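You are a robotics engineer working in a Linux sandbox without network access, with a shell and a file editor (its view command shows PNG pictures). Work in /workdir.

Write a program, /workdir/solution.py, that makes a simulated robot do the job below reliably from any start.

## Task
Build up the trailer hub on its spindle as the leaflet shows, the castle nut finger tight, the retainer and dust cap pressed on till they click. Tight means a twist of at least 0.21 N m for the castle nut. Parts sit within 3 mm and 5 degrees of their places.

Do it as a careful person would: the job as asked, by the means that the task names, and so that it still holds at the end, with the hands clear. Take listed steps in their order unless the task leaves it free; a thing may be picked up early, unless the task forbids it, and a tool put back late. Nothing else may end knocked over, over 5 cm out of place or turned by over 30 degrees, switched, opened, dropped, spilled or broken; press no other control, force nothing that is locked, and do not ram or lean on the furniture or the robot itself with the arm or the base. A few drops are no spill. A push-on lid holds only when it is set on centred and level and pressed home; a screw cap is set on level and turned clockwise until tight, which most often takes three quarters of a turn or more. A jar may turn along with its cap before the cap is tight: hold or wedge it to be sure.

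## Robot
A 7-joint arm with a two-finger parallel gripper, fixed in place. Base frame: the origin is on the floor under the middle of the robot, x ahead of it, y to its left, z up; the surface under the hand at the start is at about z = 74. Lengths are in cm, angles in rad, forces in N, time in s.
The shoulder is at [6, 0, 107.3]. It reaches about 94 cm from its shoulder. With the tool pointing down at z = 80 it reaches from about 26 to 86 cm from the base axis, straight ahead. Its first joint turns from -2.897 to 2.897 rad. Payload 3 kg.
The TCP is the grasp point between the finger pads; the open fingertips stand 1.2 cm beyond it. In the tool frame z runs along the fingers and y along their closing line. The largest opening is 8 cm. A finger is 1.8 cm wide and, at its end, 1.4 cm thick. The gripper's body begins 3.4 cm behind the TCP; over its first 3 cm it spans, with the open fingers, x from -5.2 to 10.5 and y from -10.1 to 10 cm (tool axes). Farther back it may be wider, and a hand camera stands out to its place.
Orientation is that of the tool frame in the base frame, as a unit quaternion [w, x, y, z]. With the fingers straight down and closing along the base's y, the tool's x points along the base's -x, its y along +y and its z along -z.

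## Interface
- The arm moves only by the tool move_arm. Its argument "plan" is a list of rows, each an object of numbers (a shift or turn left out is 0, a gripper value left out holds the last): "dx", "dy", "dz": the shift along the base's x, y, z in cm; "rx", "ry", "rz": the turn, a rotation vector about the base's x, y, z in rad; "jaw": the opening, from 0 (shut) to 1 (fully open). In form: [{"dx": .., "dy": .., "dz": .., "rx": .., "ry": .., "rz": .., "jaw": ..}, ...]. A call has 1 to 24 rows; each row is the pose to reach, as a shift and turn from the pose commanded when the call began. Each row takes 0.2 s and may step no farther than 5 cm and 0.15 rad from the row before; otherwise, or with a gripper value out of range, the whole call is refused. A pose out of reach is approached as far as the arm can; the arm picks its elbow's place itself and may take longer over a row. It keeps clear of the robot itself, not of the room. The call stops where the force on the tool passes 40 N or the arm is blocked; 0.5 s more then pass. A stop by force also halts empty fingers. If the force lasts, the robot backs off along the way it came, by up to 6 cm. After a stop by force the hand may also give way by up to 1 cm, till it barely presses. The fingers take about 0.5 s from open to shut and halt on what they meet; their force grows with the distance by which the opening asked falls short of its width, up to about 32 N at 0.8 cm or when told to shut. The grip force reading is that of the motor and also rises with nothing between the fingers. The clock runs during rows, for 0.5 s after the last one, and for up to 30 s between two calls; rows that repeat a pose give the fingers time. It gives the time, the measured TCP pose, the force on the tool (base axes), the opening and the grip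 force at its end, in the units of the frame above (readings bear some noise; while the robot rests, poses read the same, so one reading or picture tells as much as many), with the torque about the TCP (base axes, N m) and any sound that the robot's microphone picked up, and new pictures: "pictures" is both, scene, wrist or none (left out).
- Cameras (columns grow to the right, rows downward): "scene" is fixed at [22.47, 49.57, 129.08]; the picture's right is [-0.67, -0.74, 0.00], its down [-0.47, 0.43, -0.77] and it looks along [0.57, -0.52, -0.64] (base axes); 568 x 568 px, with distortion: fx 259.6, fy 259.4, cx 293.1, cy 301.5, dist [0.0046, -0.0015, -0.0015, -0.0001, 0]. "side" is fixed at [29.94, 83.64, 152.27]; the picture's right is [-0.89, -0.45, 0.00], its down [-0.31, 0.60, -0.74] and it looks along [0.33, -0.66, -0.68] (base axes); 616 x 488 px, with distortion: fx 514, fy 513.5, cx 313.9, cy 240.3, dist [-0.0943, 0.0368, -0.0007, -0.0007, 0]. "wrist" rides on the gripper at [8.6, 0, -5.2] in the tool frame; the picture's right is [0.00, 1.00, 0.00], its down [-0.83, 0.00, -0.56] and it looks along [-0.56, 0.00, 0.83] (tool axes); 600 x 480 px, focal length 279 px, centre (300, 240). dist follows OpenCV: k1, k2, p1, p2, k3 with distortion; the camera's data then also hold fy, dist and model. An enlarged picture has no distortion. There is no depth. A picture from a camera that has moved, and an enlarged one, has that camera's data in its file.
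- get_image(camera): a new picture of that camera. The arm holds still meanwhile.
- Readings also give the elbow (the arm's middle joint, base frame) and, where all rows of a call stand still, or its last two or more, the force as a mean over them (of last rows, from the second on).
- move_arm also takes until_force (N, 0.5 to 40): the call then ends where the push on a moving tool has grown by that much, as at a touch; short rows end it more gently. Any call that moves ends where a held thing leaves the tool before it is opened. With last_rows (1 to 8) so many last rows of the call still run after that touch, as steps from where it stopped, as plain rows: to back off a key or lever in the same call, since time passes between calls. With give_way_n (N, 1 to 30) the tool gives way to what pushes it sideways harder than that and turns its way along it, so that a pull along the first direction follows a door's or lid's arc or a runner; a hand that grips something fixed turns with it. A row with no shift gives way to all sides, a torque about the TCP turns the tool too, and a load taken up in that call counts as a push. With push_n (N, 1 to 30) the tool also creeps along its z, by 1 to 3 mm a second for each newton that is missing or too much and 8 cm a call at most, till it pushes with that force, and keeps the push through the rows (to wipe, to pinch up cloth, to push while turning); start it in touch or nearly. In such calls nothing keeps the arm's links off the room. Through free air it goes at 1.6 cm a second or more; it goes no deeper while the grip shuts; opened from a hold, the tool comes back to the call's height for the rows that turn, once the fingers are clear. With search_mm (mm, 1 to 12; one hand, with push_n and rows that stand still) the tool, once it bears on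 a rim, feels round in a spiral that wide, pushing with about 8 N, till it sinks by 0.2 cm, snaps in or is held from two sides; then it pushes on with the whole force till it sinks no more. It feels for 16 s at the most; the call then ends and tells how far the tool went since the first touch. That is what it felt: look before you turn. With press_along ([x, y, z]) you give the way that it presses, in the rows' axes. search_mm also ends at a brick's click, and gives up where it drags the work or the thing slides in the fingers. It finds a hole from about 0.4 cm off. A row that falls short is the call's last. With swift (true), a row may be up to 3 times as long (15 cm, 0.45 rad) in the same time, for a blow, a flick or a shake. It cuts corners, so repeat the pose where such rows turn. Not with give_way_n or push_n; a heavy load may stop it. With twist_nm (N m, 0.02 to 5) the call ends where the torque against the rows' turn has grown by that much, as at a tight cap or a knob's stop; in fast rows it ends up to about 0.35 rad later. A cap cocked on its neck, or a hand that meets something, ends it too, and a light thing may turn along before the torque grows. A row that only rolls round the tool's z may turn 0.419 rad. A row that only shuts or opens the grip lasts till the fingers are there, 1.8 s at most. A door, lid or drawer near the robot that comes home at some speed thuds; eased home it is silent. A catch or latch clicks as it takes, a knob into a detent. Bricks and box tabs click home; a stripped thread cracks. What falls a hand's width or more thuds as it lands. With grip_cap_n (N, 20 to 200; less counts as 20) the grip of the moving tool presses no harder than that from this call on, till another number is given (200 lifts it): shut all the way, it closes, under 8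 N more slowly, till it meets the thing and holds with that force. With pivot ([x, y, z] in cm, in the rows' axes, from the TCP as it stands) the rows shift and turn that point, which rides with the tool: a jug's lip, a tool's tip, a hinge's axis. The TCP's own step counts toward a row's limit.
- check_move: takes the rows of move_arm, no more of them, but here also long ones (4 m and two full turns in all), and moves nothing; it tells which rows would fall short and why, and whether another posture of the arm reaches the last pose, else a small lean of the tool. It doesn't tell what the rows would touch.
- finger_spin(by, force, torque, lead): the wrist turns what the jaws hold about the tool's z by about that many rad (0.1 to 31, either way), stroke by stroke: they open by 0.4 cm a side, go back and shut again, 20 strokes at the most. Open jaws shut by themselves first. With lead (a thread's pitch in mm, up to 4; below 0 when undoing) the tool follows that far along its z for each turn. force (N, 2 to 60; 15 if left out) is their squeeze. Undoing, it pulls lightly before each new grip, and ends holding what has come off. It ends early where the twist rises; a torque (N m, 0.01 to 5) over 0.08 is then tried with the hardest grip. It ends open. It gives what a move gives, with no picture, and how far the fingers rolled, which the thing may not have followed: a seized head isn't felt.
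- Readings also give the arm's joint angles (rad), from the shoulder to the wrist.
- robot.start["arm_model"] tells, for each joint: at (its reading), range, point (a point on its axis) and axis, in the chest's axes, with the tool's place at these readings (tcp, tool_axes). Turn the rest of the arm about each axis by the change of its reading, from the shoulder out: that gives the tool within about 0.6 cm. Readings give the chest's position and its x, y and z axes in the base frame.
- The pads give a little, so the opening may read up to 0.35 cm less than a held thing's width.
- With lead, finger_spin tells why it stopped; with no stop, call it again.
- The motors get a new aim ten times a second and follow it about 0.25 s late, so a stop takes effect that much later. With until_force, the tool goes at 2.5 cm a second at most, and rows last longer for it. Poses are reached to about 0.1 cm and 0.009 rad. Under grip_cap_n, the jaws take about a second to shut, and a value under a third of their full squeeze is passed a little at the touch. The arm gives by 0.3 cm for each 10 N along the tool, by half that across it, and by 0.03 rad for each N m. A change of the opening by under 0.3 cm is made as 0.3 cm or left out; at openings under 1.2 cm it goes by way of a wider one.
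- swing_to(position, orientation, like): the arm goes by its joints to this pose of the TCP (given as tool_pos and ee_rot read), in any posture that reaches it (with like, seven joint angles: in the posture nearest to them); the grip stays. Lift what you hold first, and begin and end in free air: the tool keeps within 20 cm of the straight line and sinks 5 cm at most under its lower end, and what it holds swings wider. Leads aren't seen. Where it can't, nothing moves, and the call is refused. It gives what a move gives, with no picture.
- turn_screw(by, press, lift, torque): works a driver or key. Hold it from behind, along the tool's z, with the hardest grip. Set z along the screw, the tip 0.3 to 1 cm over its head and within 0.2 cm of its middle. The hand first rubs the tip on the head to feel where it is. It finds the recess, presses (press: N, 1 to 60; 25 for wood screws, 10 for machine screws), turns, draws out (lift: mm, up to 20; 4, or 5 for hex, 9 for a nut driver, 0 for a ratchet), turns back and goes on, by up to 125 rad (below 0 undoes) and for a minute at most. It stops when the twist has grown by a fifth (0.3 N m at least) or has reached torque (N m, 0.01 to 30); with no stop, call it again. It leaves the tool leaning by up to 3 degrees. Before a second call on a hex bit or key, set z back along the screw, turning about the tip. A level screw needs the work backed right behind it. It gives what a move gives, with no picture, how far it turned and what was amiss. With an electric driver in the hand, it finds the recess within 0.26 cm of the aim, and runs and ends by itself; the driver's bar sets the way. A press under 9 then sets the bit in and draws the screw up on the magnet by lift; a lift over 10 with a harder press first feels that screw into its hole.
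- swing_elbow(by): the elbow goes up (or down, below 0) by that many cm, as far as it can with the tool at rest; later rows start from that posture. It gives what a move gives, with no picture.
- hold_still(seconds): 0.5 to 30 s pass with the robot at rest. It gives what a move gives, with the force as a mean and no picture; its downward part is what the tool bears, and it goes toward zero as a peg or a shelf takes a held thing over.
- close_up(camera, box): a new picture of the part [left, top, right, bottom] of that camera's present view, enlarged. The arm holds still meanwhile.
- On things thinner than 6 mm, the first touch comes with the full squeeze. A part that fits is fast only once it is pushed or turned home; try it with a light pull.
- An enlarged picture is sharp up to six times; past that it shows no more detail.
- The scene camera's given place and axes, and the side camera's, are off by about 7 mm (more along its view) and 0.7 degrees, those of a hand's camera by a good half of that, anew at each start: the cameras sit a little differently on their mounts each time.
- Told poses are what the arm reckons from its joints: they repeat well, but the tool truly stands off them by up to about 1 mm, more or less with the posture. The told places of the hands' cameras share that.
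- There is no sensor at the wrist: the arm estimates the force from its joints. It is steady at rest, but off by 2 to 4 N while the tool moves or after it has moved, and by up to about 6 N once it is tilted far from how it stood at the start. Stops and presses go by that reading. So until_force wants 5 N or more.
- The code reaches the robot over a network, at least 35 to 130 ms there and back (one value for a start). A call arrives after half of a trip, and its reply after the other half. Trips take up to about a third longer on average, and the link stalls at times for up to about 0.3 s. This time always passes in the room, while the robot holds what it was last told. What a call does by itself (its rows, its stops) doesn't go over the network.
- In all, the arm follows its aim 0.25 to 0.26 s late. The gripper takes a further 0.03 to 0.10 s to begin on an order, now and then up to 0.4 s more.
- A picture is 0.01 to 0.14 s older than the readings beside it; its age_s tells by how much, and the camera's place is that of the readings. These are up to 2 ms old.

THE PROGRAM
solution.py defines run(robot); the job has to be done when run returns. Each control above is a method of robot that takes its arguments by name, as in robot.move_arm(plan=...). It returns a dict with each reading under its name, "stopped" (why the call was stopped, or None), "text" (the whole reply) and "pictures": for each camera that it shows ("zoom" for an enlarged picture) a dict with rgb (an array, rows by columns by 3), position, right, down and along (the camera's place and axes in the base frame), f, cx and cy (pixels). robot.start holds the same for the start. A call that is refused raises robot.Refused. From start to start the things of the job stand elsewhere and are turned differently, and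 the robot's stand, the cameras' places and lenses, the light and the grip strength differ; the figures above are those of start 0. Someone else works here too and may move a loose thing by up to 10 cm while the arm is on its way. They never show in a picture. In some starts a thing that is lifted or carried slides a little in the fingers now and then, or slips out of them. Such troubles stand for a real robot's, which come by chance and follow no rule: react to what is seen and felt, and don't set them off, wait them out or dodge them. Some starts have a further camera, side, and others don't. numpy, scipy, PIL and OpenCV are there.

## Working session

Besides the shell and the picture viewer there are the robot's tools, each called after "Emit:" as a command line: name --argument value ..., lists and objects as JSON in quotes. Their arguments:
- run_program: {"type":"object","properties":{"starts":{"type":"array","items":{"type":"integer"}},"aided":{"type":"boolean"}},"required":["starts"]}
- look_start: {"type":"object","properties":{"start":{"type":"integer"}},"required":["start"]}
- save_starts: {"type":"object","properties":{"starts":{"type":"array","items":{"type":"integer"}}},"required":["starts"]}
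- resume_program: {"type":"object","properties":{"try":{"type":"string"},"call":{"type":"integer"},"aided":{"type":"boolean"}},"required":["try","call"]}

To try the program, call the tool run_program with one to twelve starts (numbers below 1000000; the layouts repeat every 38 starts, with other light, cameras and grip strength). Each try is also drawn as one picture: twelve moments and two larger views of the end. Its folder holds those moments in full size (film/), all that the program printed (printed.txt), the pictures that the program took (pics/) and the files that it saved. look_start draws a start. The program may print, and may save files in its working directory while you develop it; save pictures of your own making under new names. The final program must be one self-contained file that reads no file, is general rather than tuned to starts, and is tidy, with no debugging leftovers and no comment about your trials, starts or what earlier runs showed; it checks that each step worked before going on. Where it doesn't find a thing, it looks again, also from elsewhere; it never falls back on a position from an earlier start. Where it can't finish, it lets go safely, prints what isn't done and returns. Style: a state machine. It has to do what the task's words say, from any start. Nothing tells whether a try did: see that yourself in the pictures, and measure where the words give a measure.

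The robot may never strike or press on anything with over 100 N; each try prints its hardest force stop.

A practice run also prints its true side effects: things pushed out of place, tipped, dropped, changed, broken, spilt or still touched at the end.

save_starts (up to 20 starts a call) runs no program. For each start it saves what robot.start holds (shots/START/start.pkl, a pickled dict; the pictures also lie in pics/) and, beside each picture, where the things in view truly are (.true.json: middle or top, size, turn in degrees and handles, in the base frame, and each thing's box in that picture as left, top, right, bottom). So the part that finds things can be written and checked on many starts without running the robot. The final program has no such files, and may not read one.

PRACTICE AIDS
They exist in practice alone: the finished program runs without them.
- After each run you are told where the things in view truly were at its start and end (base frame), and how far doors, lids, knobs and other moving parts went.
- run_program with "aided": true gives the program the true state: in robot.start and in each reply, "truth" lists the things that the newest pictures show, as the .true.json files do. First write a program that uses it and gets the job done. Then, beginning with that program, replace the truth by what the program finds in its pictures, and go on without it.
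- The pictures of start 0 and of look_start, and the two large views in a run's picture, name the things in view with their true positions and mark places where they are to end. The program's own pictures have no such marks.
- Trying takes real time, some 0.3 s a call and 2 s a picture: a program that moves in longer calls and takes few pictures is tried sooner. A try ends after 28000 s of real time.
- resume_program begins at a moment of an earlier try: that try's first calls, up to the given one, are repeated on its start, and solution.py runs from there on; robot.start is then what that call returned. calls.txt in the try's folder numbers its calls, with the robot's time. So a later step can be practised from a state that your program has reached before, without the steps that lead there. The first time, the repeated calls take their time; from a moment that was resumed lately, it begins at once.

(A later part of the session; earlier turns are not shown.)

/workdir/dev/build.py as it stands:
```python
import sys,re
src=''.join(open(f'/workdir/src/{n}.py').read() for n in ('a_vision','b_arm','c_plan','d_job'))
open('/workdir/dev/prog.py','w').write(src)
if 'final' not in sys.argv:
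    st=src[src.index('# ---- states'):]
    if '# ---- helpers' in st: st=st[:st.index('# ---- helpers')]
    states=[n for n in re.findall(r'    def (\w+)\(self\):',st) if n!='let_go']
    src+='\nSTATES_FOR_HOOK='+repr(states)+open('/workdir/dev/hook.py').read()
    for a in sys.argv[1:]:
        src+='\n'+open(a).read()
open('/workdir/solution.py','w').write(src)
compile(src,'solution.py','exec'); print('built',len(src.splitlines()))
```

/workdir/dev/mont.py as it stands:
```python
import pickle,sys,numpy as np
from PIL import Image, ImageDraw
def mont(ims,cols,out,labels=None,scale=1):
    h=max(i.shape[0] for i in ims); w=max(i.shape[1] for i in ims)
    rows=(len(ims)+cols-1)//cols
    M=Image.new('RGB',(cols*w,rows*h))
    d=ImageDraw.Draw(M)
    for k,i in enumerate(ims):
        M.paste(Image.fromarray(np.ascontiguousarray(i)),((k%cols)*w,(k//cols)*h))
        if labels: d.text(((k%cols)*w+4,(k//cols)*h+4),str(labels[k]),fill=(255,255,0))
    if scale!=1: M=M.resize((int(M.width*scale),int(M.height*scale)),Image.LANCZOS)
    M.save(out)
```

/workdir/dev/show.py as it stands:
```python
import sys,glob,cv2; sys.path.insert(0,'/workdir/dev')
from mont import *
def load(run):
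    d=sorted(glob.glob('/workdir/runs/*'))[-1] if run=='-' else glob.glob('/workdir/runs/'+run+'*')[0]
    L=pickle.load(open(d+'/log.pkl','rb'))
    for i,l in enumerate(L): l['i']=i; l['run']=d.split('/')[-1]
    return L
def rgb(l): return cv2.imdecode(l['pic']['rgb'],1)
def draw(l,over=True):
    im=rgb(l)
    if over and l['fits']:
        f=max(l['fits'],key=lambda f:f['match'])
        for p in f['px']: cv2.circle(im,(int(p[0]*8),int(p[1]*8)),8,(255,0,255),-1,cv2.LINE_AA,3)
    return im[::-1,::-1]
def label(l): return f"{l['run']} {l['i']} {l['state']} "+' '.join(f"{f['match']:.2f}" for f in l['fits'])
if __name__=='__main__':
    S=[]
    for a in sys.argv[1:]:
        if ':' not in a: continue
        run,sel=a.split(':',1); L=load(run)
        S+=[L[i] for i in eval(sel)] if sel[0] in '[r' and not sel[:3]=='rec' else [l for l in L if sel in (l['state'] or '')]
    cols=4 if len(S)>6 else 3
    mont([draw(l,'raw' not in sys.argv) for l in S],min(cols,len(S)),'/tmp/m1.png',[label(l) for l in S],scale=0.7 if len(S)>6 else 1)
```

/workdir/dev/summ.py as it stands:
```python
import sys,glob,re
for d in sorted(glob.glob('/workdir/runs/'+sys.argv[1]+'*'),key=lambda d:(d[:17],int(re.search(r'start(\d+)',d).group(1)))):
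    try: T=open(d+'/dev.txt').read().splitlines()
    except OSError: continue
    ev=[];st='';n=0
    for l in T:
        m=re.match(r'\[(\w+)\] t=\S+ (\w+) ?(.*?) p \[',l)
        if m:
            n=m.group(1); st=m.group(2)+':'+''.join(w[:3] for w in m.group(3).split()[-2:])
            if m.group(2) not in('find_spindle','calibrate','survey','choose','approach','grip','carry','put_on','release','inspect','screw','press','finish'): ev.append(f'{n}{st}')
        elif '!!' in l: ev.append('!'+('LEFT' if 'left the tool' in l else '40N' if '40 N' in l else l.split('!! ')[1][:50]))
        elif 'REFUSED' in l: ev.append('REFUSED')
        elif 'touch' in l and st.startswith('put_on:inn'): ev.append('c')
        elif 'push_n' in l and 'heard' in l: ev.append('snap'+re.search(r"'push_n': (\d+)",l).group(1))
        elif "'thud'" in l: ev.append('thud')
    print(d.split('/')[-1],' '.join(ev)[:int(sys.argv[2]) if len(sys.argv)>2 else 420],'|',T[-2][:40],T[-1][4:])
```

View /workdir/runs/019_start1/film.png

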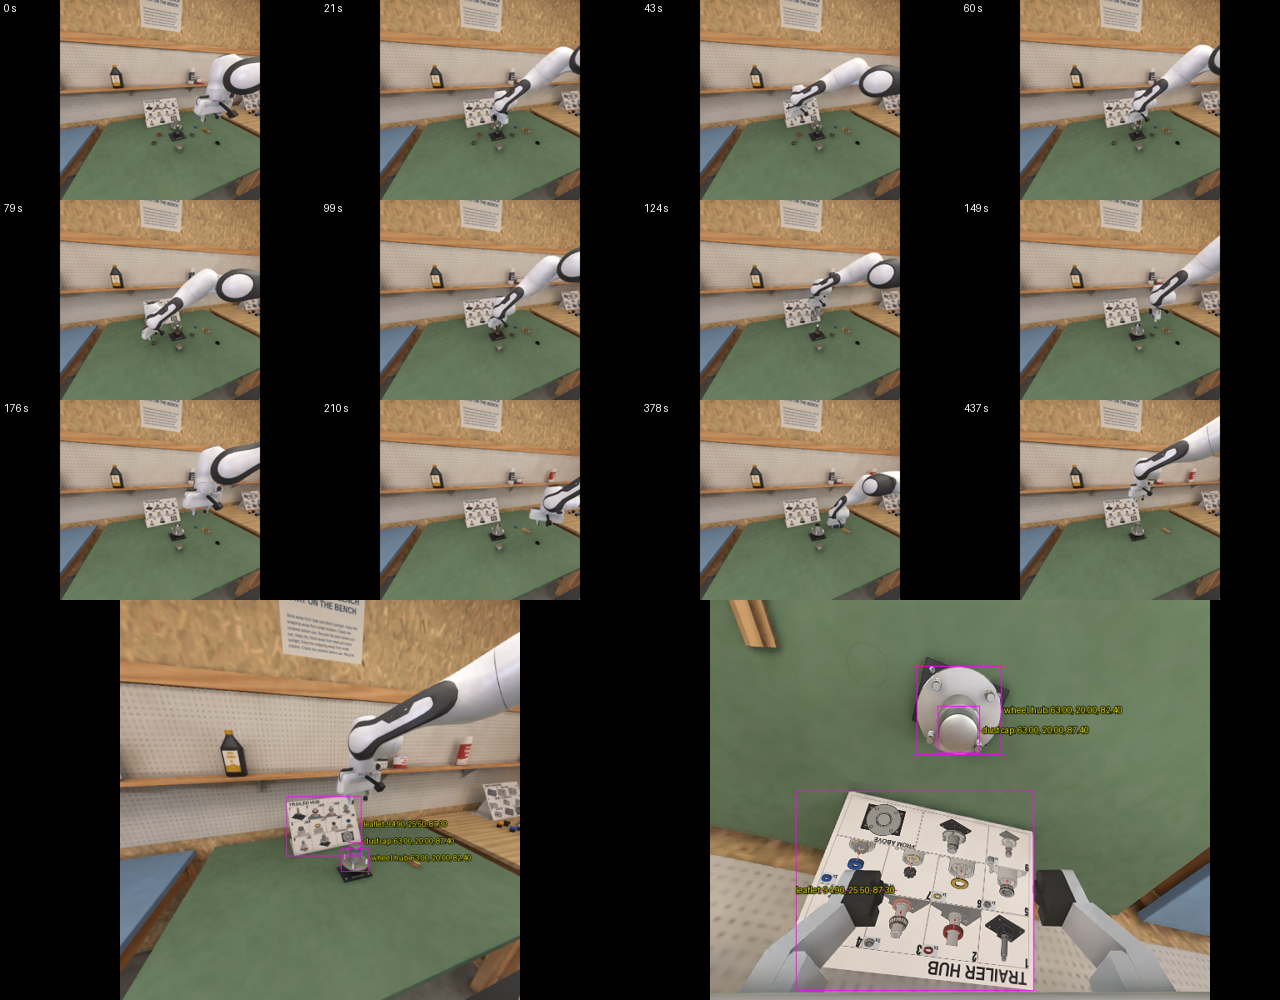

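Emit:
run_program --starts '[9,10,11,12,13,14,15,16,17,18,19,3]' --aided true

```text
start 9: the program ran to its end; ended at 429 s after 209 calls; force stops 0; side effects: none; picture: runs/020_start9/film.png
truly, at the start (base frame, cm): grease seal middle [74.2, 26.7, 74.4], turned 87.0 degrees; taper bearing middle [48.6, 57.9, 74.7], turned -169.0 degrees; wheel hub middle [70.1, 47.0, 78.0], turned -163.0 degrees; taper bearing middle [53.9, 15.1, 74.8], turned 56.0 degrees; spindle washer middle [51.2, 4.9, 75.7], turned 75.0 degrees; castle nut middle [75.5, 19.5, 74.9], turned -138.0 degrees; nut retainer middle [39.4, 20.1, 74.5], turned -133.0 degrees; dust cap middle [63.0, 16.7, 75.6], turned 153.0 degrees
truly, at the end (base frame, cm): grease seal middle [63.0, 30.0, 78.2], turned -21.0 degrees; taper bearing middle [63.0, 30.0, 79.5], turned 162.0 degrees; wheel hub middle [63.0, 30.0, 82.4], turned -174.0 degrees; taper bearing middle [63.0, 30.0, 85.0], turned 49.0 degrees; spindle washer middle [63.0, 29.9, 85.9], turned 118.0 degrees; castle nut middle [63.0, 30.0, 86.9], turned 153.0 degrees; nut retainer middle [63.0, 30.0, 88.0], turned -137.0 degrees; dust cap middle [63.0, 30.0, 87.5], turned 85.0 degrees; leaflet middle [94.9, 36.2, 87.3], turned -94.0 degrees; washer rest middle [51.2, 4.9, 74.8], turned -15.0 degrees
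The hub is built up.
END t 428.9 calls 209 pictures 57 cpu 26

start 10: the program ran to its end; ended at 98 s after 64 calls; force stops 0; side effects: none; picture: runs/020_start10/film.png
truly, at the start (base frame, cm): grease seal middle [58.0, 22.2, 74.4], turned -117.0 degrees; taper bearing middle [76.1, 50.4, 74.7], turned -69.0 degrees; wheel hub middle [55.4, 45.6, 78.0], turned 165.0 degrees; taper bearing middle [70.3, 17.5, 74.8], turned 108.0 degrees; spindle washer middle [70.6, 5.8, 75.7], turned 112.0 degrees; castle nut middle [83.3, 13.8, 74.9], turned -22.0 degrees; nut retainer middle [48.6, 14.6, 74.5], turned -137.0 degrees; dust cap middle [70.3, -4.7, 75.6], turned 35.0 degrees
truly, at the end (base frame, cm): grease seal middle [73.0, 30.0, 78.2], turned -101.0 degrees; taper bearing middle [85.4, 52.9, 74.7], turned 69.0 degrees; wheel hub middle [55.4, 45.6, 78.0], turned 165.0 degrees; taper bearing middle [70.3, 17.5, 74.8], turned 108.0 degrees; spindle washer middle [70.6, 5.8, 75.7], turned 112.0 degrees; castle nut middle [83.3, 13.8, 74.9], turned -22.0 degrees; nut retainer middle [48.6, 14.6, 74.5], turned -137.0 degrees; dust cap middle [70.3, -4.7, 75.6], turned 35.0 degrees
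Stopped: the inner bearing is out of reach. Not fitted: inner bearing, wheel hub, outer bearing, spindle washer, castle nut, nut retainer, dust cap.
END t 97.0 calls 64 pictures 26 cpu 11

start 11: the program ran to its end; ended at 577 s after 313 calls; force stops 0; side effects: none; picture: runs/020_start11/film.png
truly, at the start (base frame, cm): grease seal middle [60.5, 51.6, 74.4], turned -117.0 degrees; taper bearing middle [61.5, 61.7, 74.7], turned -66.0 degrees; wheel hub middle [73.6, 46.7, 78.0], turned -19.0 degrees; taper bearing middle [45.5, 19.7, 74.8], turned 107.0 degrees; spindle washer middle [49.0, 2.0, 75.7], turned 101.0 degrees; castle nut middle [70.3, 16.7, 74.9], turned -117.0 degrees; nut retainer middle [72.9, 29.4, 74.5], turned -8.0 degrees; dust cap middle [55.0, 15.6, 75.6], turned -104.0 degrees; washer rest middle [49.0, 2.0, 74.8], turned 11.0 degrees
truly, at the end (base frame, cm): grease seal middle [63.0, 30.0, 78.2], turned -89.0 degrees; taper bearing middle [63.0, 30.0, 79.5], turned -95.0 degrees; wheel hub middle [63.0, 30.0, 82.4], turned -36.0 degrees; taper bearing middle [63.0, 30.0, 85.0], turned 124.0 degrees; spindle washer middle [63.0, 30.0, 85.9], turned 120.0 degrees; castle nut middle [63.0, 30.0, 86.9], turned -148.0 degrees; nut retainer middle [63.0, 30.0, 88.0], turned 12.0 degrees; dust cap middle [63.0, 30.0, 87.5], turned -109.0 degrees; leaflet middle [95.6, 27.0, 87.3], turned -88.0 degrees
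The hub is built up.
END t 576.5 calls 313 pictures 79 cpu 38

start 12: the program ran to its end; ended at 517 s after 265 calls; force stops 0; side effects: none; picture: runs/020_start12/film.png
truly, at the start (base frame, cm): grease seal middle [61.2, 19.9, 74.4], turned -39.0 degrees; taper bearing middle [71.9, 43.2, 74.7], turned -112.0 degrees; wheel hub middle [69.9, 57.6, 78.0], turned 148.0 degrees; taper bearing middle [67.0, 11.0, 74.8], turned 97.0 degrees; spindle washer middle [58.5, 0.2, 75.7], turned 86.0 degrees; castle nut middle [77.2, 22.3, 74.9], turned 95.0 degrees; nut retainer middle [78.4, 32.1, 74.5], turned -137.0 degrees; dust cap middle [68.7, 1.0, 75.6], turned 20.0 degrees; washer rest middle [58.5, 0.2, 74.8], turned -4.0 degrees
truly, at the end (base frame, cm): grease seal middle [68.0, 30.0, 78.2], turned -75.0 degrees; taper bearing middle [68.0, 30.0, 79.5], turned 157.0 degrees; wheel hub middle [68.0, 30.0, 82.4], turned 125.0 degrees; taper bearing middle [68.0, 30.0, 85.0], turned 69.0 degrees; spindle washer middle [68.0, 30.0, 85.9], turned 119.0 degrees; castle nut middle [68.0, 30.0, 86.9], turned 65.0 degrees; nut retainer middle [68.0, 30.0, 88.0], turned -75.0 degrees; dust cap middle [68.0, 30.0, 87.4], turned 44.0 degrees; leaflet middle [97.9, 37.5, 87.3], turned -92.0 degrees
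The hub is built up.
END t 517.1 calls 265 pictures 67 cpu 35

start 13: the program ran to its end; ended at 450 s after 229 calls; force stops 0; side effects: none; picture: runs/020_start13/film.png
truly, at the start (base frame, cm): grease seal middle [52.6, 20.4, 74.4], turned -19.0 degrees; taper bearing middle [62.0, 13.9, 74.7], turned -26.0 degrees; wheel hub middle [74.6, 23.5, 78.0], turned 106.0 degrees; taper bearing middle [49.8, -18.8, 74.8], turned 53.0 degrees; spindle washer middle [64.7, -32.5, 75.7], turned 79.0 degrees; castle nut middle [66.9, -12.5, 74.9], turned 57.0 degrees; nut retainer middle [79.6, -26.2, 74.5], turned 142.0 degrees; dust cap middle [75.5, -10.3, 75.6], turned 158.0 degrees
truly, at the end (base frame, cm): grease seal middle [63.0, 0.0, 78.2], turned -52.0 degrees; taper bearing middle [63.0, 0.0, 79.5], turned -67.0 degrees; wheel hub middle [63.0, 0.0, 82.4], turned 86.0 degrees; taper bearing middle [63.0, 0.0, 85.0], turned 70.0 degrees; spindle washer middle [63.0, 0.0, 85.9], turned 92.0 degrees; castle nut middle [63.0, 0.0, 86.9], turned -47.0 degrees; nut retainer middle [63.0, 0.0, 88.0], turned 146.0 degrees; dust cap middle [63.0, 0.0, 87.4], turned 47.0 degrees; leaflet middle [95.0, 1.3, 87.3], turned -88.0 degrees
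The hub is built up.
END t 450.3 calls 229 pictures 63 cpu 28

start 14: the program ran to its end; ended at 505 s after 274 calls; force stops 0; side effects: none; picture: runs/020_start14/film.png
truly, at the start (base frame, cm): grease seal middle [55.6, 35.5, 74.4], turned -74.0 degrees; taper bearing middle [79.9, 24.6, 74.7], turned -159.0 degrees; wheel hub middle [73.3, 37.9, 78.0], turned -127.0 degrees; taper bearing middle [58.7, -0.2, 74.8], turned 125.0 degrees; spindle washer middle [69.2, -3.9, 75.7], turned 106.0 degrees; castle nut middle [51.1, 20.2, 74.9], turned -121.0 degrees; nut retainer middle [70.5, 10.0, 74.5], turned -119.0 degrees; dust cap middle [37.9, 0.0, 75.6], turned 163.0 degrees
truly, at the end (base frame, cm): grease seal middle [63.0, 20.0, 78.2], turned -86.0 degrees; taper bearing middle [63.0, 20.0, 79.5], turned -135.0 degrees; wheel hub middle [63.0, 20.0, 82.4], turned -134.0 degrees; taper bearing middle [62.9, 20.0, 85.0], turned 137.0 degrees; spindle washer middle [62.9, 20.0, 85.9], turned 113.0 degrees; castle nut middle [63.0, 20.0, 86.9], turned 120.0 degrees; nut retainer middle [63.0, 20.0, 88.0], turned -122.0 degrees; dust cap middle [63.0, 20.0, 87.6], turned -176.0 degrees
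Stopped: the dust cap wasn't found. Not fitted: dust cap.
END t 503.9 calls 274 pictures 89 cpu 40

start 15: the program ran to its end; ended at 339 s after 242 calls; force stops 0; side effects: none; picture: runs/020_start15/film.png
truly, at the start (base frame, cm): grease seal middle [46.6, 38.4, 74.4], turned 101.0 degrees; taper bearing middle [72.8, 32.4, 74.7], turned -28.0 degrees; wheel hub middle [53.2, 21.0, 78.0], turned 45.0 degrees; taper bearing middle [51.1, 2.7, 74.8], turned 68.0 degrees; spindle washer middle [60.1, 2.9, 75.7], turned 119.0 degrees; castle nut middle [74.0, 25.5, 74.9], turned 44.0 degrees; nut retainer middle [71.2, 11.6, 74.5], turned -52.0 degrees; dust cap middle [70.8, -2.8, 75.6], turned -162.0 degrees; washer rest middle [60.1, 2.9, 74.8], turned 29.0 degrees
truly, at the end (base frame, cm): grease seal middle [63.0, 20.0, 78.2], turned 75.0 degrees; taper bearing middle [63.0, 20.0, 79.5], turned 23.0 degrees; wheel hub middle [63.0, 20.0, 82.4], turned 40.0 degrees; taper bearing middle [63.0, 20.0, 85.0], turned 81.0 degrees; spindle washer middle [63.0, 20.0, 85.9], turned 96.0 degrees; castle nut middle [63.0, 20.0, 87.7], turned 50.0 degrees; nut retainer middle [55.9, -8.1, 74.5], turned -52.0 degrees; dust cap middle [70.8, -2.8, 75.6], turned -162.0 degrees; washer rest middle [60.1, 2.9, 74.8], turned 29.0 degrees
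Stopped: the castle nut wasn't found. Not fitted: castle nut, nut retainer, dust cap.
END t 337.7 calls 242 pictures 79 cpu 40

start 16: the program ran to its end; ended at 531 s after 262 calls; force stops 0; side effects: none; picture: runs/020_start16/film.png
truly, at the start (base frame, cm): grease seal middle [80.3, 28.7, 74.4], turned 106.0 degrees; taper bearing middle [61.0, 36.7, 74.7], turned -61.0 degrees; wheel hub middle [78.2, 41.8, 78.0], turned -101.0 degrees; taper bearing middle [52.4, 8.8, 74.8], turned 100.0 degrees; spindle washer middle [55.2, -3.4, 75.7], turned 71.0 degrees; castle nut middle [55.5, 25.5, 74.9], turned -36.0 degrees; nut retainer middle [79.6, 18.4, 74.5], turned -98.0 degrees; dust cap middle [73.1, -1.5, 75.6], turned 127.0 degrees; washer rest middle [55.2, -3.4, 74.8], turned -19.0 degrees
truly, at the end (base frame, cm): grease seal middle [68.0, 20.0, 78.2], turned 42.0 degrees; taper bearing middle [68.0, 20.0, 79.5], turned -89.0 degrees; wheel hub middle [68.0, 20.0, 82.4], turned -131.0 degrees; taper bearing middle [68.0, 20.0, 85.0], turned 104.0 degrees; spindle washer middle [68.0, 20.0, 85.9], turned 107.0 degrees; castle nut middle [68.0, 20.0, 86.9], turned -7.0 degrees; nut retainer middle [68.0, 20.0, 88.0], turned -54.0 degrees; dust cap middle [68.0, 20.0, 87.4], turned 146.0 degrees; leaflet middle [101.3, 16.6, 87.3], turned -90.0 degrees; washer rest middle [55.2, -3.4, 74.8], turned -19.0 degrees
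The hub is built up.
END t 531.2 calls 262 pictures 69 cpu 34

start 17: the program ran to its end; ended at 557 s after 277 calls; force stops 0; side effects: none; picture: runs/020_start17/film.png
truly, at the start (base frame, cm): grease seal middle [44.2, 42.8, 74.4], turned 52.0 degrees; taper bearing middle [74.1, 55.8, 74.7], turned 160.0 degrees; wheel hub middle [72.3, 36.4, 78.0], turned -109.0 degrees; taper bearing middle [49.6, 17.8, 74.8], turned 110.0 degrees; spindle washer middle [67.9, 5.0, 75.7], turned 106.0 degrees; castle nut middle [49.6, 31.8, 74.9], turned -158.0 degrees; nut retainer middle [47.6, 3.2, 74.5], turned -28.0 degrees; dust cap middle [67.9, 21.6, 75.6], turned -107.0 degrees; washer rest middle [67.9, 5.0, 74.8], turned 16.0 degrees
truly, at the end (base frame, cm): grease seal middle [63.0, 35.0, 78.2], turned 25.0 degrees; taper bearing middle [63.0, 35.0, 79.5], turned 135.0 degrees; wheel hub middle [63.0, 35.1, 82.4], turned -125.0 degrees; taper bearing middle [63.0, 35.1, 85.0], turned 119.0 degrees; spindle washer middle [62.9, 35.0, 85.9], turned 125.0 degrees; castle nut middle [63.0, 35.0, 86.9], turned -130.0 degrees; nut retainer middle [63.0, 35.0, 88.0], turned -1.0 degrees; dust cap middle [63.0, 35.1, 87.4], turned -170.0 degrees; leaflet middle [95.2, 34.3, 87.3], turned -90.0 degrees
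The hub is built up.
END t 557.4 calls 277 pictures 73 cpu 28

start 18: the program ran to its end; ended at 500 s after 262 calls; force stops 0; side effects: none; picture: runs/020_start18/film.png
truly, at the start (base frame, cm): grease seal middle [54.3, -1.5, 74.4], turned -167.0 degrees; taper bearing middle [59.0, 29.6, 74.7], turned 52.0 degrees; wheel hub middle [76.6, 20.8, 78.0], turned -166.0 degrees; taper bearing middle [42.2, -15.9, 74.8], turned 53.0 degrees; spindle washer middle [44.7, -31.8, 75.7], turned 76.0 degrees; castle nut middle [67.3, 1.2, 74.9], turned 101.0 degrees; nut retainer middle [77.1, -16.4, 74.5], turned 8.0 degrees; dust cap middle [64.7, -36.4, 75.6], turned -134.0 degrees; washer rest middle [44.7, -31.8, 74.8], turned -14.0 degrees
truly, at the end (base frame, cm): grease seal middle [63.0, -10.0, 78.2], turned -160.0 degrees; taper bearing middle [63.0, -10.0, 79.5], turned 23.0 degrees; wheel hub middle [63.0, -10.0, 82.4], turned 167.0 degrees; taper bearing middle [63.0, -10.0, 85.0], turned 68.0 degrees; spindle washer middle [62.9, -10.0, 85.9], turned 90.0 degrees; castle nut middle [63.0, -10.0, 86.9], turned -52.0 degrees; nut retainer middle [63.0, -10.0, 88.0], turned -96.0 degrees; dust cap middle [63.0, -10.0, 87.4], turned -112.0 degrees; leaflet middle [93.8, -18.4, 87.3], turned -91.0 degrees
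The hub is built up.
END t 499.9 calls 262 pictures 75 cpu 38

start 19: the program ran to its end; ended at 125 s after 87 calls; force stops 0; side effects: none; picture: runs/020_start19/film.png
truly, at the start (base frame, cm): grease seal middle [68.0, 38.6, 74.4], turned 10.0 degrees; taper bearing middle [59.1, 20.1, 74.7], turned 85.0 degrees; wheel hub middle [72.4, 18.3, 78.0], turned -57.0 degrees; taper bearing middle [67.1, -14.6, 74.8], turned 104.0 degrees; spindle washer middle [58.3, -24.3, 75.7], turned 94.0 degrees; castle nut middle [55.7, 7.7, 74.9], turned -90.0 degrees; nut retainer middle [68.4, -38.4, 74.5], turned -141.0 degrees; dust cap middle [75.7, 0.5, 75.6], turned 152.0 degrees
truly, at the end (base frame, cm): grease seal middle [63.0, 0.0, 78.2], turned -21.0 degrees; taper bearing middle [63.0, 0.0, 79.5], turned 44.0 degrees; wheel hub middle [72.4, 18.3, 78.0], turned -57.0 degrees; taper bearing middle [67.1, -14.6, 74.8], turned 104.0 degrees; spindle washer middle [58.3, -24.3, 75.7], turned 94.0 degrees; castle nut middle [55.7, 7.7, 74.9], turned -90.0 degrees; nut retainer middle [68.4, -38.4, 74.5], turned -141.0 degrees; dust cap middle [75.7, 0.5, 75.6], turned 152.0 degrees
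Stopped: the inner bearing wasn't found. Not fitted: inner bearing, wheel hub, outer bearing, spindle washer, castle nut, nut retainer, dust cap.
END t 124.8 calls 87 pictures 36 cpu 15

start 3: the program ran to its end; ended at 426 s after 257 calls; force stops 0; side effects: none; picture: runs/020_start3/film.png
truly, at the start (base frame, cm): grease seal middle [26.3, 52.5, 74.4], turned 145.0 degrees; taper bearing middle [45.5, 38.4, 74.7], turned -41.0 degrees; wheel hub middle [42.9, 67.7, 78.0], turned 139.0 degrees; taper bearing middle [61.6, 29.0, 74.8], turned 113.0 degrees; spindle washer middle [78.9, 23.4, 75.7], turned 103.0 degrees; castle nut middle [80.2, 47.1, 74.9], turned -51.0 degrees; nut retainer middle [53.2, 33.1, 74.5], turned -17.0 degrees; dust cap middle [70.0, 35.1, 75.6], turned -154.0 degrees
truly, at the end (base frame, cm): grease seal middle [58.7, 44.5, 78.2], turned 126.0 degrees; taper bearing middle [58.7, 44.6, 79.5], turned -45.0 degrees; wheel hub middle [58.7, 44.5, 82.4], turned 118.0 degrees; taper bearing middle [58.7, 44.5, 85.0], turned 80.0 degrees; spindle washer middle [58.7, 44.5, 85.9], turned 131.0 degrees; castle nut middle [80.2, 47.1, 74.9], turned -51.0 degrees; nut retainer middle [53.2, 33.1, 74.5], turned -17.0 degrees; dust cap middle [70.0, 35.1, 75.6], turned -154.0 degrees
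Stopped: the castle nut couldn't be fitted. Not fitted: castle nut, nut retainer, dust cap.
END t 426.2 calls 257 pictures 73 cpu 32
```

```bash
cd /workdir && python dev/summ.py 020 330
```

```text
020_start3 c 143recover:casnut 155recover:casnut 167recover:casnut 179recover:casnut 191recover:casnut 203recover:casnut 215recover:casnut 227recover:casnut 239recover:casnut 251recover:casnut !GiveUp the castle nut couldn't be fitted | Stopped: the castle nut couldn't be fitt t 426.2 calls 257 pictures 73 cpu 32
020_start9 c snap30 snap30 | The hub is built up. t 428.9 calls 209 pictures 57 cpu 26
020_start10 58recover:innbea !GiveUp the inner bearing is out of reach | Stopped: the inner bearing is out of rea t 97.0 calls 64 pictures 26 cpu 11
020_start11 !LEFT 60recover:innbea 75set_down:innbea thud !LEFT 94recover:innbea c 134set_down:nutret 153set_down:whehub !LEFT 154recover:whehub 169set_down:whehub snap30 snap20 | The hub is built up. t 576.5 calls 313 pictures 79 cpu 38
020_start12 c 82set_down:casnut 100set_down:nutret 118set_down:whehub snap20 snap30 | The hub is built up. t 517.1 calls 265 pictures 67 cpu 35
020_start13 85set_down:casnut snap30 snap30 | The hub is built up. t 450.3 calls 229 pictures 63 cpu 28
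020_start14 c 82set_down:casnut 100set_down:nutret snap30 242recover:duscap !GiveUp the dust cap wasn't found | Stopped: the dust cap wasn't found. Not  t 503.9 calls 274 pictures 89 cpu 40
020_start15 80set_down:casnut 98set_down:nutret !LEFT 139recover:outbea !LEFT 154recover:outbea 214recover:casnut !GiveUp the castle nut wasn't found | Stopped: the castle nut wasn't found. No t 337.7 calls 242 pictures 79 cpu 40
020_start16 c c 93set_down:nutret 111set_down:whehub snap30 snap30 | The hub is built up. t 531.2 calls 262 pictures 69 cpu 34
020_start17 59recover:innbea 89set_down:whehub 109set_down:innbea c snap20 snap20 | The hub is built up. t 557.4 calls 277 pictures 73 cpu 28
020_start18 87set_down:casnut 102recover:nutret 118set_down:nutret snap20 snap20 | The hub is built up. t 499.9 calls 262 pictures 75 cpu 38
020_start19 32recover:gresea !LEFT 71recover:innbea !GiveUp the inner bearing wasn't found | Stopped: the inner bearing wasn't found. t 124.8 calls 87 pictures 36 cpu 15
```

```bash
cd /workdir && grep -A12 -m1 "approach inner" runs/020_start10/dev.txt | cut -c1-150; echo; grep -m1 -A14 "carry dust" runs/020_start14/dev.txt | cut -c1-150; echo; grep -A22 -m1 "^\[19.*carry castle\|^\[20.*carry castle" runs/020_start15/dev.txt | cut -c1-150; echo; grep -B6 -A2 "!! Int" runs/020_start19/dev.txt | cut -c1-150; echo;  grep -B6 -m1 "recover castle" runs/020_start3/dev.txt | cut -c1-150
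```

```text
[48] t=67.6 approach inner bearing p [ 49.02  30.08 110.03] op 6.9
    fit[22] NARROW_END_UP [76.19 50.44 74.02] tilt 0.0 m 0.93 s 0.59 err [0.09 0.04 0.07] true tilt 0
    grasp yaw 2.88 tilt -0.44 shift [-0.   -0.    1.62] room 2.4
[53] t=78.0 grip inner bearing p [76.09 50.37 82.62] op 6.4
    fit[23] NARROW_END_UP [76.2  50.44 74.  ] tilt 0.0 m 0.96 s 0.64 err [0.1  0.04 0.05] true tilt 0
[58] t=85.8 recover inner bearing p [76.23 50.48 75.62] op 0.0
[60] t=89.5 survey inner bearing p [76.22 50.43 93.1 ] op 6.73
    fit[25] NARROW_END_UP [85.37 52.89 74.01] tilt 0.0 m 0.91 s 0.57 err [-0.03 -0.01  0.06] true tilt 0
[64] t=97.0 choose inner bearing p [ 49.03  30.03 109.99] op 6.73
[64] t=97.0 approach inner bearing p [ 49.03  30.03 109.99] op 6.73
   !! GiveUp the inner bearing is out of reach
Stopped: the inner bearing is out of reach. Not fitted: inner bearing, wheel hub, outer bearing, spindle washer, castle nut, nut retainer, dust cap.
END t 97.0 calls 64 pictures 26 cpu 11

[239] t=476.0 carry dust cap p [37.74 -0.02 78.46] op 4.62 held [ 0.02 -0.    2.48] [-0.  0. -1.]
    fit[64] CAP [63.31 20.1  89.91] tilt 0.9 m 0.48 s 0.35 err [ 0.08  0.1  -0.24] true tilt 0
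[242] t=480.2 recover dust cap p [62.98 20.01 92.59] op 4.62 held [ 0.02 -0.    2.48] [-0.  0. -1.]
[244] t=482.6 survey dust cap p [62.96 19.96 93.07] op 7.03
    fit[66] CAP [83.84  1.88 74.  ] tilt 0.0 m 0.14 s 0.15 err [ 20.84 -18.12 -11.95] true tilt 0
    fit[67] CAP [84.41 37.6  74.  ] tilt 0.0 m 0.19 s 0.13 err [ 21.41  17.6  -11.95] true tilt 0
    fit[68] CAP [78.86 20.34 74.  ] tilt 0.0 m 0.19 s 0.18 err [ 15.86   0.34 -11.95] true tilt 0
    fit[70] CAP [85.83  1.45 74.  ] tilt 0.0 m 0.19 s 0.14 err [ 22.83 -18.55 -11.95] true tilt 0
    fit[71] CAP [86.25 37.8  74.  ] tilt 0.0 m 0.21 s 0.14 err [ 23.25  17.8  -11.95] true tilt 0
    fit[72] CAP [60.47 17.04 74.  ] tilt 0.0 m 0.26 s 0.22 err [ -2.53  -2.96 -11.95] true tilt 0
    fit[72] CAP [60.49 16.99 74.8 ] tilt 0.0 m 0.40 s 0.22 err [ -2.51  -3.01 -11.15] true tilt 0
    fit[74] CAP [71.92  8.84 74.  ] tilt 0.0 m 0.22 s 0.17 err [  8.92 -11.16 -11.95] true tilt 0
    fit[75] CAP [85.64 38.6  74.  ] tilt 0.0 m 0.15 s 0.12 err [ 22.64  18.6  -11.95] true tilt 0
    fit[76] CAP [84.44  2.91 74.  ] tilt 0.0 m 0.22 s 0.13 err [ 21.44 -17.09 -11.95] true tilt 0
    fit[78] CAP [71.82 30.86 74.  ] tilt 0.0 m 0.25 s 0.20 err [  8.82  10.86 -11.95] true tilt 0


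    fit[26] NARROW_END_UP [58.96 20.08 73.98] tilt 0.0 m 0.93 s 0.65 err [-0.14 -0.02  0.03] true tilt 0
    grasp yaw -0.26 tilt 0.0 shift [-0.   -0.    1.35] room 2.6
[63] t=91.1 grip inner bearing p [58.97 20.02 82.38] op 6.4
    fit[27] NARROW_END_UP [58.95 20.08 73.95] tilt 0.0 m 0.96 s 0.63 err [-0.15 -0.02 -0.  ] true tilt 0
[69] t=100.3 carry inner bearing p [58.93 20.06 77.26] op 4.23 held [-0.01  0.    1.35] [ 0.  0. -1.]
      71 move_arm {} p [62.99, -0.1, 92.1] F [0.1, 0.4, -1.1] op 0.0 {'row 7: the held thing left the tool'}
   !! Interrupted stopped in row 7: the held thing left the tool; the commanded pose is now the measured one
[71] t=103.7 recover inner bearing p [62.99 -0.1  92.1 ] op 0.0 held [-0.01  0.    1.35] [ 0.  0. -1.]
[73] t=105.8 survey inner bearing p [62.99 -0.09 93.13] op 6.72

[137] t=193.3 choose spindle washer p [ 41.76  27.54 109.95] op 6.1
[137] t=193.3 approach castle nut p [ 41.76  27.54 109.95] op 6.1
    fit[43] NUT [80.34 47.16 74.01] tilt 0.0 m 0.94 s 0.38 err [0.14 0.06 0.01] true tilt 0
    grasp yaw -3.03 tilt -0.55 shift [-0.31 -0.25  1.8 ] room -2.3
[142] t=202.4 grip castle nut p [79.82 46.83 82.78] op 4.88
      143 move_arm {'until_force': 8} p [80.04, 46.89, 78.48] F [0.1, -0.4, 2.4] op 4.88 {'row 11: the arm was blocked (forearm on something outside)'
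[143] t=205.5 recover castle nut p [80.04 46.89 78.48] op 4.88
```

```bash
cd /workdir && for s in 11 15; do grep -B2 -A6 "!! Int" runs/020_start$s/dev.txt | grep -E "fit|left|carry|set_down"| cut -c1-130; done
```

```text
    fit[24] NARROW_END_UP [61.41 61.71 73.94] tilt 0.0 m 0.89 s 0.56 err [-0.09  0.01 -0.01] true tilt 0
      60 move_arm {} p [61.41, 61.74, 77.42] F [2.3, 0.5, -0.9] op 0.0 {'row 3: the held thing left the tool'}
   !! Interrupted stopped in row 3: the held thing left the tool; the commanded pose is now the measured one
    fit[26] NARROW_END_UP [61.61 62.06 74.01] tilt 0.0 m 0.94 s 0.63 err [-0.09 -0.04  0.06] true tilt 0
    fit[27] NARROW_END_UP [61.57 62.02 73.96] tilt 0.0 m 0.93 s 0.65 err [-0.13 -0.08  0.01] true tilt 0
[93] t=132.2 carry inner bearing p [53.52 52.54 77.29] op 4.26 held [-0.03  0.    1.32] [ 0. -0. -1.]
      94 move_arm {} p [53.52, 52.55, 91.64] F [2.2, -1.0, -0.4] op 0.0 {'row 5: the held thing left the tool', 'heard': 'thud'}
   !! Interrupted stopped in row 5: the held thing left the tool; the commanded pose is now the measured one
    fit[33] NARROW_END_UP [51.44 54.71 74.01] tilt 0.0 m 0.90 s 0.61 err [-0.06  0.01  0.06] true tilt 0
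    fit[34] NARROW_END_UP [51.4  54.69 73.99] tilt 0.0 m 0.94 s 0.61 err [-0.1  -0.01  0.04] true tilt 0
[153] t=225.0 set_down wheel hub p [73.46 46.68 82.69] op 5.61 held [0.88 0.   6.71] [-0.13 -0.   -0.99]
      154 move_arm {} p [73.5, 46.66, 91.39] F [1.9, 0.3, -0.8] op 0.0 {'row 4: the held thing left the tool'}
   !! Interrupted stopped in row 4: the held thing left the tool; the commanded pose is now the measured one
    fit[46] HUB [73.45 46.9  74.01] tilt 0.0 m 0.92 s 0.69 err [-0.05 -0.    0.01] true tilt 0
    fit[47] HUB [73.39 46.9  73.97] tilt 0.0 m 0.90 s 0.65 err [-0.11 -0.   -0.03] true tilt 0
    fit[39] WIDE_END_UP [51.11  2.79 73.94] tilt 0.0 m 0.91 s 0.68 err [ 0.01  0.09 -0.11] true tilt 180
      139 move_arm {} p [51.14, 2.77, 77.74] F [-0.1, -0.2, 0.5] op 0.0 {'row 2: the held thing left the tool'}
   !! Interrupted stopped in row 2: the held thing left the tool; the commanded pose is now the measured one
    fit[41] WIDE_END_UP [51.04  2.79 74.  ] tilt 0.0 m 0.83 s 0.58 err [-0.06  0.09 -0.05] true tilt 180
    fit[42] WIDE_END_UP [51.08  2.72 73.97] tilt 0.0 m 0.90 s 0.67 err [-0.02  0.02 -0.08] true tilt 180
    fit[43] WIDE_END_UP [51.08  2.74 73.94] tilt 0.0 m 0.92 s 0.69 err [-0.02  0.04 -0.11] true tilt 180
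      154 move_arm {} p [51.07, 2.71, 77.74] F [-0.7, -1.3, -1.4] op 0.0 {'row 2: the held thing left the tool'}
   !! Interrupted stopped in row 2: the held thing left the tool; the commanded pose is now the measured one
    fit[45] WIDE_END_UP [50.94  2.6  74.01] tilt 0.0 m 0.84 s 0.58 err [-0.06  0.1  -0.04] true tilt 180
    fit[46] WIDE_END_UP [50.98  2.56 73.98] tilt 0.0 m 0.90 s 0.65 err [-0.02  0.06 -0.07] true tilt 180
```

```bash
cd /workdir && sed -n 53,60p runs/020_start10/calls.txt; grep -A22 "approach castle" runs/020_start15/dev.txt | tail -24 | cut -c1-170; cat > dev/o_t.py <<'E'
def run(robot):
    def sh(t,r): _print(t,r['time'],r['tool_pos'],r['force'],r['opening'],r['stopped'],[(x['centre'],x['yaw'],x['tilt']) for x in r.get('truth',[]) if 'bearing' in x['name'] and x['tilt']<90])
    def pic(): sh('pic',robot.get_image(camera='wrist'))
    sh('start',robot.start); pic()
    for j in (0.6,0.54,0.5,0):
        sh('jaw',robot.move_arm(plan=[{'jaw':j}])); pic()
E
python dev/build.py dev/o_t.py
```

```text
53 78.2 s close_up
54 81.2 s move_arm
55 81.3 s close_up
56 82.3 s move_arm
57 84.3 s move_arm
58 85.8 s move_arm
59 87.0 s move_arm
60 89.5 s move_arm
--
[201] t=293.4 approach castle nut p [ 38.94  20.04 109.98] op 6.08
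    fit[56] NUT [65.98 36.83 73.97] tilt 0.0 m 0.90 s 0.49 err [-0.12  0.03 -0.03] true tilt 0
    grasp yaw -0.04 tilt 0.0 shift [-0.  -0.   1.8] room 2.1
[205] t=298.8 grip castle nut p [66.05 36.87 82.82] op 4.89
    fit[57] NUT [65.99 36.85 73.94] tilt 0.0 m 0.88 s 0.47 err [-0.11  0.05 -0.06] true tilt 0
[211] t=308.0 carry castle nut p [65.92 36.87 77.67] op 2.78 held [-0.02 -0.    1.78] [-0.  0. -1.]
    fit[58] NUT [62.03 19.74 90.95] tilt 18.4 m 0.30 s 0.16 err [-0.91 -0.16  0.7 ] true tilt 2
[214] t=311.3 recover castle nut p [62.96 20.08 92.06] op 2.78 held [-0.02 -0.    1.78] [-0.  0. -1.]
[216] t=313.6 survey castle nut p [62.97 20.06 93.14] op 5.18
    fit[60] NUT [58.3  25.94 74.  ] tilt 0.0 m 0.20 s 0.15 err [ -4.7    5.94 -12.8 ] true tilt 0
    fit[60] NUT [59.32 25.75 74.8 ] tilt 0.0 m 0.16 s 0.14 err [ -3.68   5.75 -12.  ] true tilt 0
    fit[61] NUT [59.37 14.22 74.  ] tilt 0.0 m 0.23 s 0.15 err [ -3.63  -5.78 -12.8 ] true tilt 0
    fit[61] NUT [58.75 14.23 74.8 ] tilt 0.0 m 0.17 s 0.16 err [ -4.25  -5.77 -12.  ] true tilt 0
    fit[64] NUT [95.5  63.46 74.  ] tilt 0.0 m 0.21 s 0.15 err [ 32.5   43.46 -12.8 ] true tilt 0
    fit[65] NUT [73.78  9.58 74.  ] tilt 0.0 m 0.32 s 0.25 err [ 10.78 -10.42 -12.8 ] true tilt 0
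    fit[66] NUT [58.73 26.17 74.  ] tilt 0.0 m 0.19 s 0.14 err [ -4.27   6.17 -12.8 ] true tilt 0
    fit[66] NUT [58.42 26.45 74.8 ] tilt 0.0 m 0.19 s 0.13 err [ -4.58   6.45 -12.  ] true tilt 0
    fit[68] NUT [73.89 30.57 74.  ] tilt 0.0 m 0.35 s 0.20 err [ 10.89  10.57 -12.8 ] true tilt 0
    fit[69] NUT [ 95.86 -20.44  74.  ] tilt 0.0 m 0.19 s 0.16 err [ 32.86 -40.44 -12.8 ] true tilt 0
    fit[70] NUT [59.44 14.31 74.  ] tilt 0.0 m 0.23 s 0.13 err [ -3.56  -5.69 -12.8 ] true tilt 0
    fit[70] NUT [59.13 13.92 74.8 ] tilt 0.0 m 0.19 s 0.13 err [ -3.87  -6.08 -12.  ] true tilt 0
    fit[72] NUT [71.51 57.75 74.  ] tilt 0.0 m 0.17 s 0.16 err [  8.51  37.75 -12.8 ] true tilt 0
    fit[73] NUT [59.97 16.08 74.  ] tilt 0.0 m 0.19 s 0.15 err [ -3.03  -3.92 -12.8 ] true tilt 0
built 1158
```

Emit:
resume_program --try "020_start10" --call 57 --aided true

```text
start 10: the program crashed; ended at 84 s after 1 calls; force stops 0; side effects: none; picture: runs/021_start10/film.png
truly, at the start (base frame, cm): grease seal middle [58.0, 22.2, 74.4], turned -117.0 degrees; taper bearing middle [76.1, 50.4, 74.7], turned -69.0 degrees; wheel hub middle [55.4, 45.6, 78.0], turned 165.0 degrees; taper bearing middle [70.3, 17.5, 74.8], turned 108.0 degrees; spindle washer middle [70.6, 5.8, 75.7], turned 112.0 degrees; castle nut middle [83.3, 13.8, 74.9], turned -22.0 degrees; nut retainer middle [48.6, 14.6, 74.5], turned -137.0 degrees; dust cap middle [70.3, -4.7, 75.6], turned 35.0 degrees
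truly, at the end (base frame, cm): grease seal middle [73.0, 30.0, 78.2], turned -101.0 degrees; taper bearing middle [76.1, 50.4, 74.7], turned -69.0 degrees; wheel hub middle [55.4, 45.6, 78.0], turned 165.0 degrees; taper bearing middle [70.3, 17.5, 74.8], turned 108.0 degrees; spindle washer middle [70.6, 5.8, 75.7], turned 112.0 degrees; castle nut middle [83.3, 13.8, 74.9], turned -22.0 degrees; nut retainer middle [48.6, 14.6, 74.5], turned -137.0 degrees; dust cap middle [70.3, -4.7, 75.6], turned 35.0 degrees; leaflet middle [100.2, 30.3, 87.3], turned -89.0 degrees; washer rest middle [70.6, 5.8, 74.8], turned 22.0 degrees
start 84.3 [76.2, 50.41, 75.63] [-0.9, -0.3, 0.7] 6.4 None [([76.1, 50.4, 74.7], -69.0, 0)]
Traceback (most recent call last):
  File "solution.py", line 1156, in run
    sh('start',robot.start); pic()
                             ~~~^^
  File "solution.py", line 1155, in pic
    def pic(): sh('pic',robot.get_image(camera='wrist'))
               ~~^^^^^^^^^^^^^^^^^^^^^^^^^^^^^^^^^^^^^^^
  File "solution.py", line 1154, in sh
    def sh(t,r): _print(t,r['time'],r['tool_pos'],r['force'],r['opening'],r['stopped'],[(x['centre'],x['yaw'],x['tilt']) for x in r.get('truth',[]) if 'bearing' in x['name'] and x['tilt']<90])
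                          ~^^^^^^^^
KeyError: 'time'
```

```bash
cd /workdir && cat > dev/o_t.py <<'E'
def run(robot):
    def sh(t,r): _print(t,r.get('time'),r.get('tool_pos'),r.get('force'),r.get('opening'),r.get('stopped'),[(x['centre'],x['yaw'],x['tilt']) for x in r.get('truth',[]) if 'bearing' in x['name'] and x['tilt']<90])
    sh('pic',robot.close_up(camera='wrist',box=[180,270,420,462]))
    for j in (0.6,0.54,0.5,0):
        sh('jaw',robot.move_arm(plan=[{'jaw':j}],pictures='wrist'))
E
python dev/build.py dev/o_t.py; python dev/show.py "020_start10:[23]" "020_start15:[58]" "020_start14:[64]"
```

```text
built 1157
```

Emit:
resume_program --try "020_start10" --call 57 --aided true

```text
start 10: the program ran to its end; ended at 90 s after 5 calls; force stops 0; side effects: none; picture: runs/022_start10/film.png
truly, at the start (base frame, cm): grease seal middle [58.0, 22.2, 74.4], turned -117.0 degrees; taper bearing middle [76.1, 50.4, 74.7], turned -69.0 degrees; wheel hub middle [55.4, 45.6, 78.0], turned 165.0 degrees; taper bearing middle [70.3, 17.5, 74.8], turned 108.0 degrees; spindle washer middle [70.6, 5.8, 75.7], turned 112.0 degrees; castle nut middle [83.3, 13.8, 74.9], turned -22.0 degrees; nut retainer middle [48.6, 14.6, 74.5], turned -137.0 degrees; dust cap middle [70.3, -4.7, 75.6], turned 35.0 degrees
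truly, at the end (base frame, cm): grease seal middle [73.0, 30.0, 78.2], turned -101.0 degrees; taper bearing middle [84.2, 53.7, 74.7], turned -69.0 degrees; wheel hub middle [55.4, 45.6, 78.0], turned 165.0 degrees; taper bearing middle [70.3, 17.5, 74.8], turned 108.0 degrees; spindle washer middle [70.6, 5.8, 75.7], turned 112.0 degrees; castle nut middle [83.3, 13.8, 74.9], turned -22.0 degrees; nut retainer middle [48.6, 14.6, 74.5], turned -137.0 degrees; dust cap middle [70.3, -4.7, 75.6], turned 35.0 degrees; leaflet middle [100.2, 30.3, 87.3], turned -89.0 degrees
pic None None None None None [([76.1, 50.4, 74.7], -69.0, 0)]
jaw 85.5 [76.19, 50.42, 75.61] [-1.0, -0.4, 0.8] 4.79 None [([76.1, 50.4, 74.7], -69.0, 0)]
jaw 86.8 [76.16, 50.44, 75.53] [0.2, 0.7, -0.1] 4.32 stopped in row 1: the held thing left the tool; the commanded pose is now the measured one [([76.9, 50.7, 74.7], -65.0, 0)]
jaw 88.9 [76.35, 50.65, 76.61] [-0.9, 0.1, 7.8] 3.07 stopped in row 1: the held thing left the tool; the commanded pose is now the measured one [([77.8, 51.2, 74.7], -67.0, 0)]
jaw 90.0 [76.23, 50.53, 75.9] [0.1, 0.7, 0.0] 0.0 None [([84.2, 53.7, 74.7], -69.0, 0)]
```

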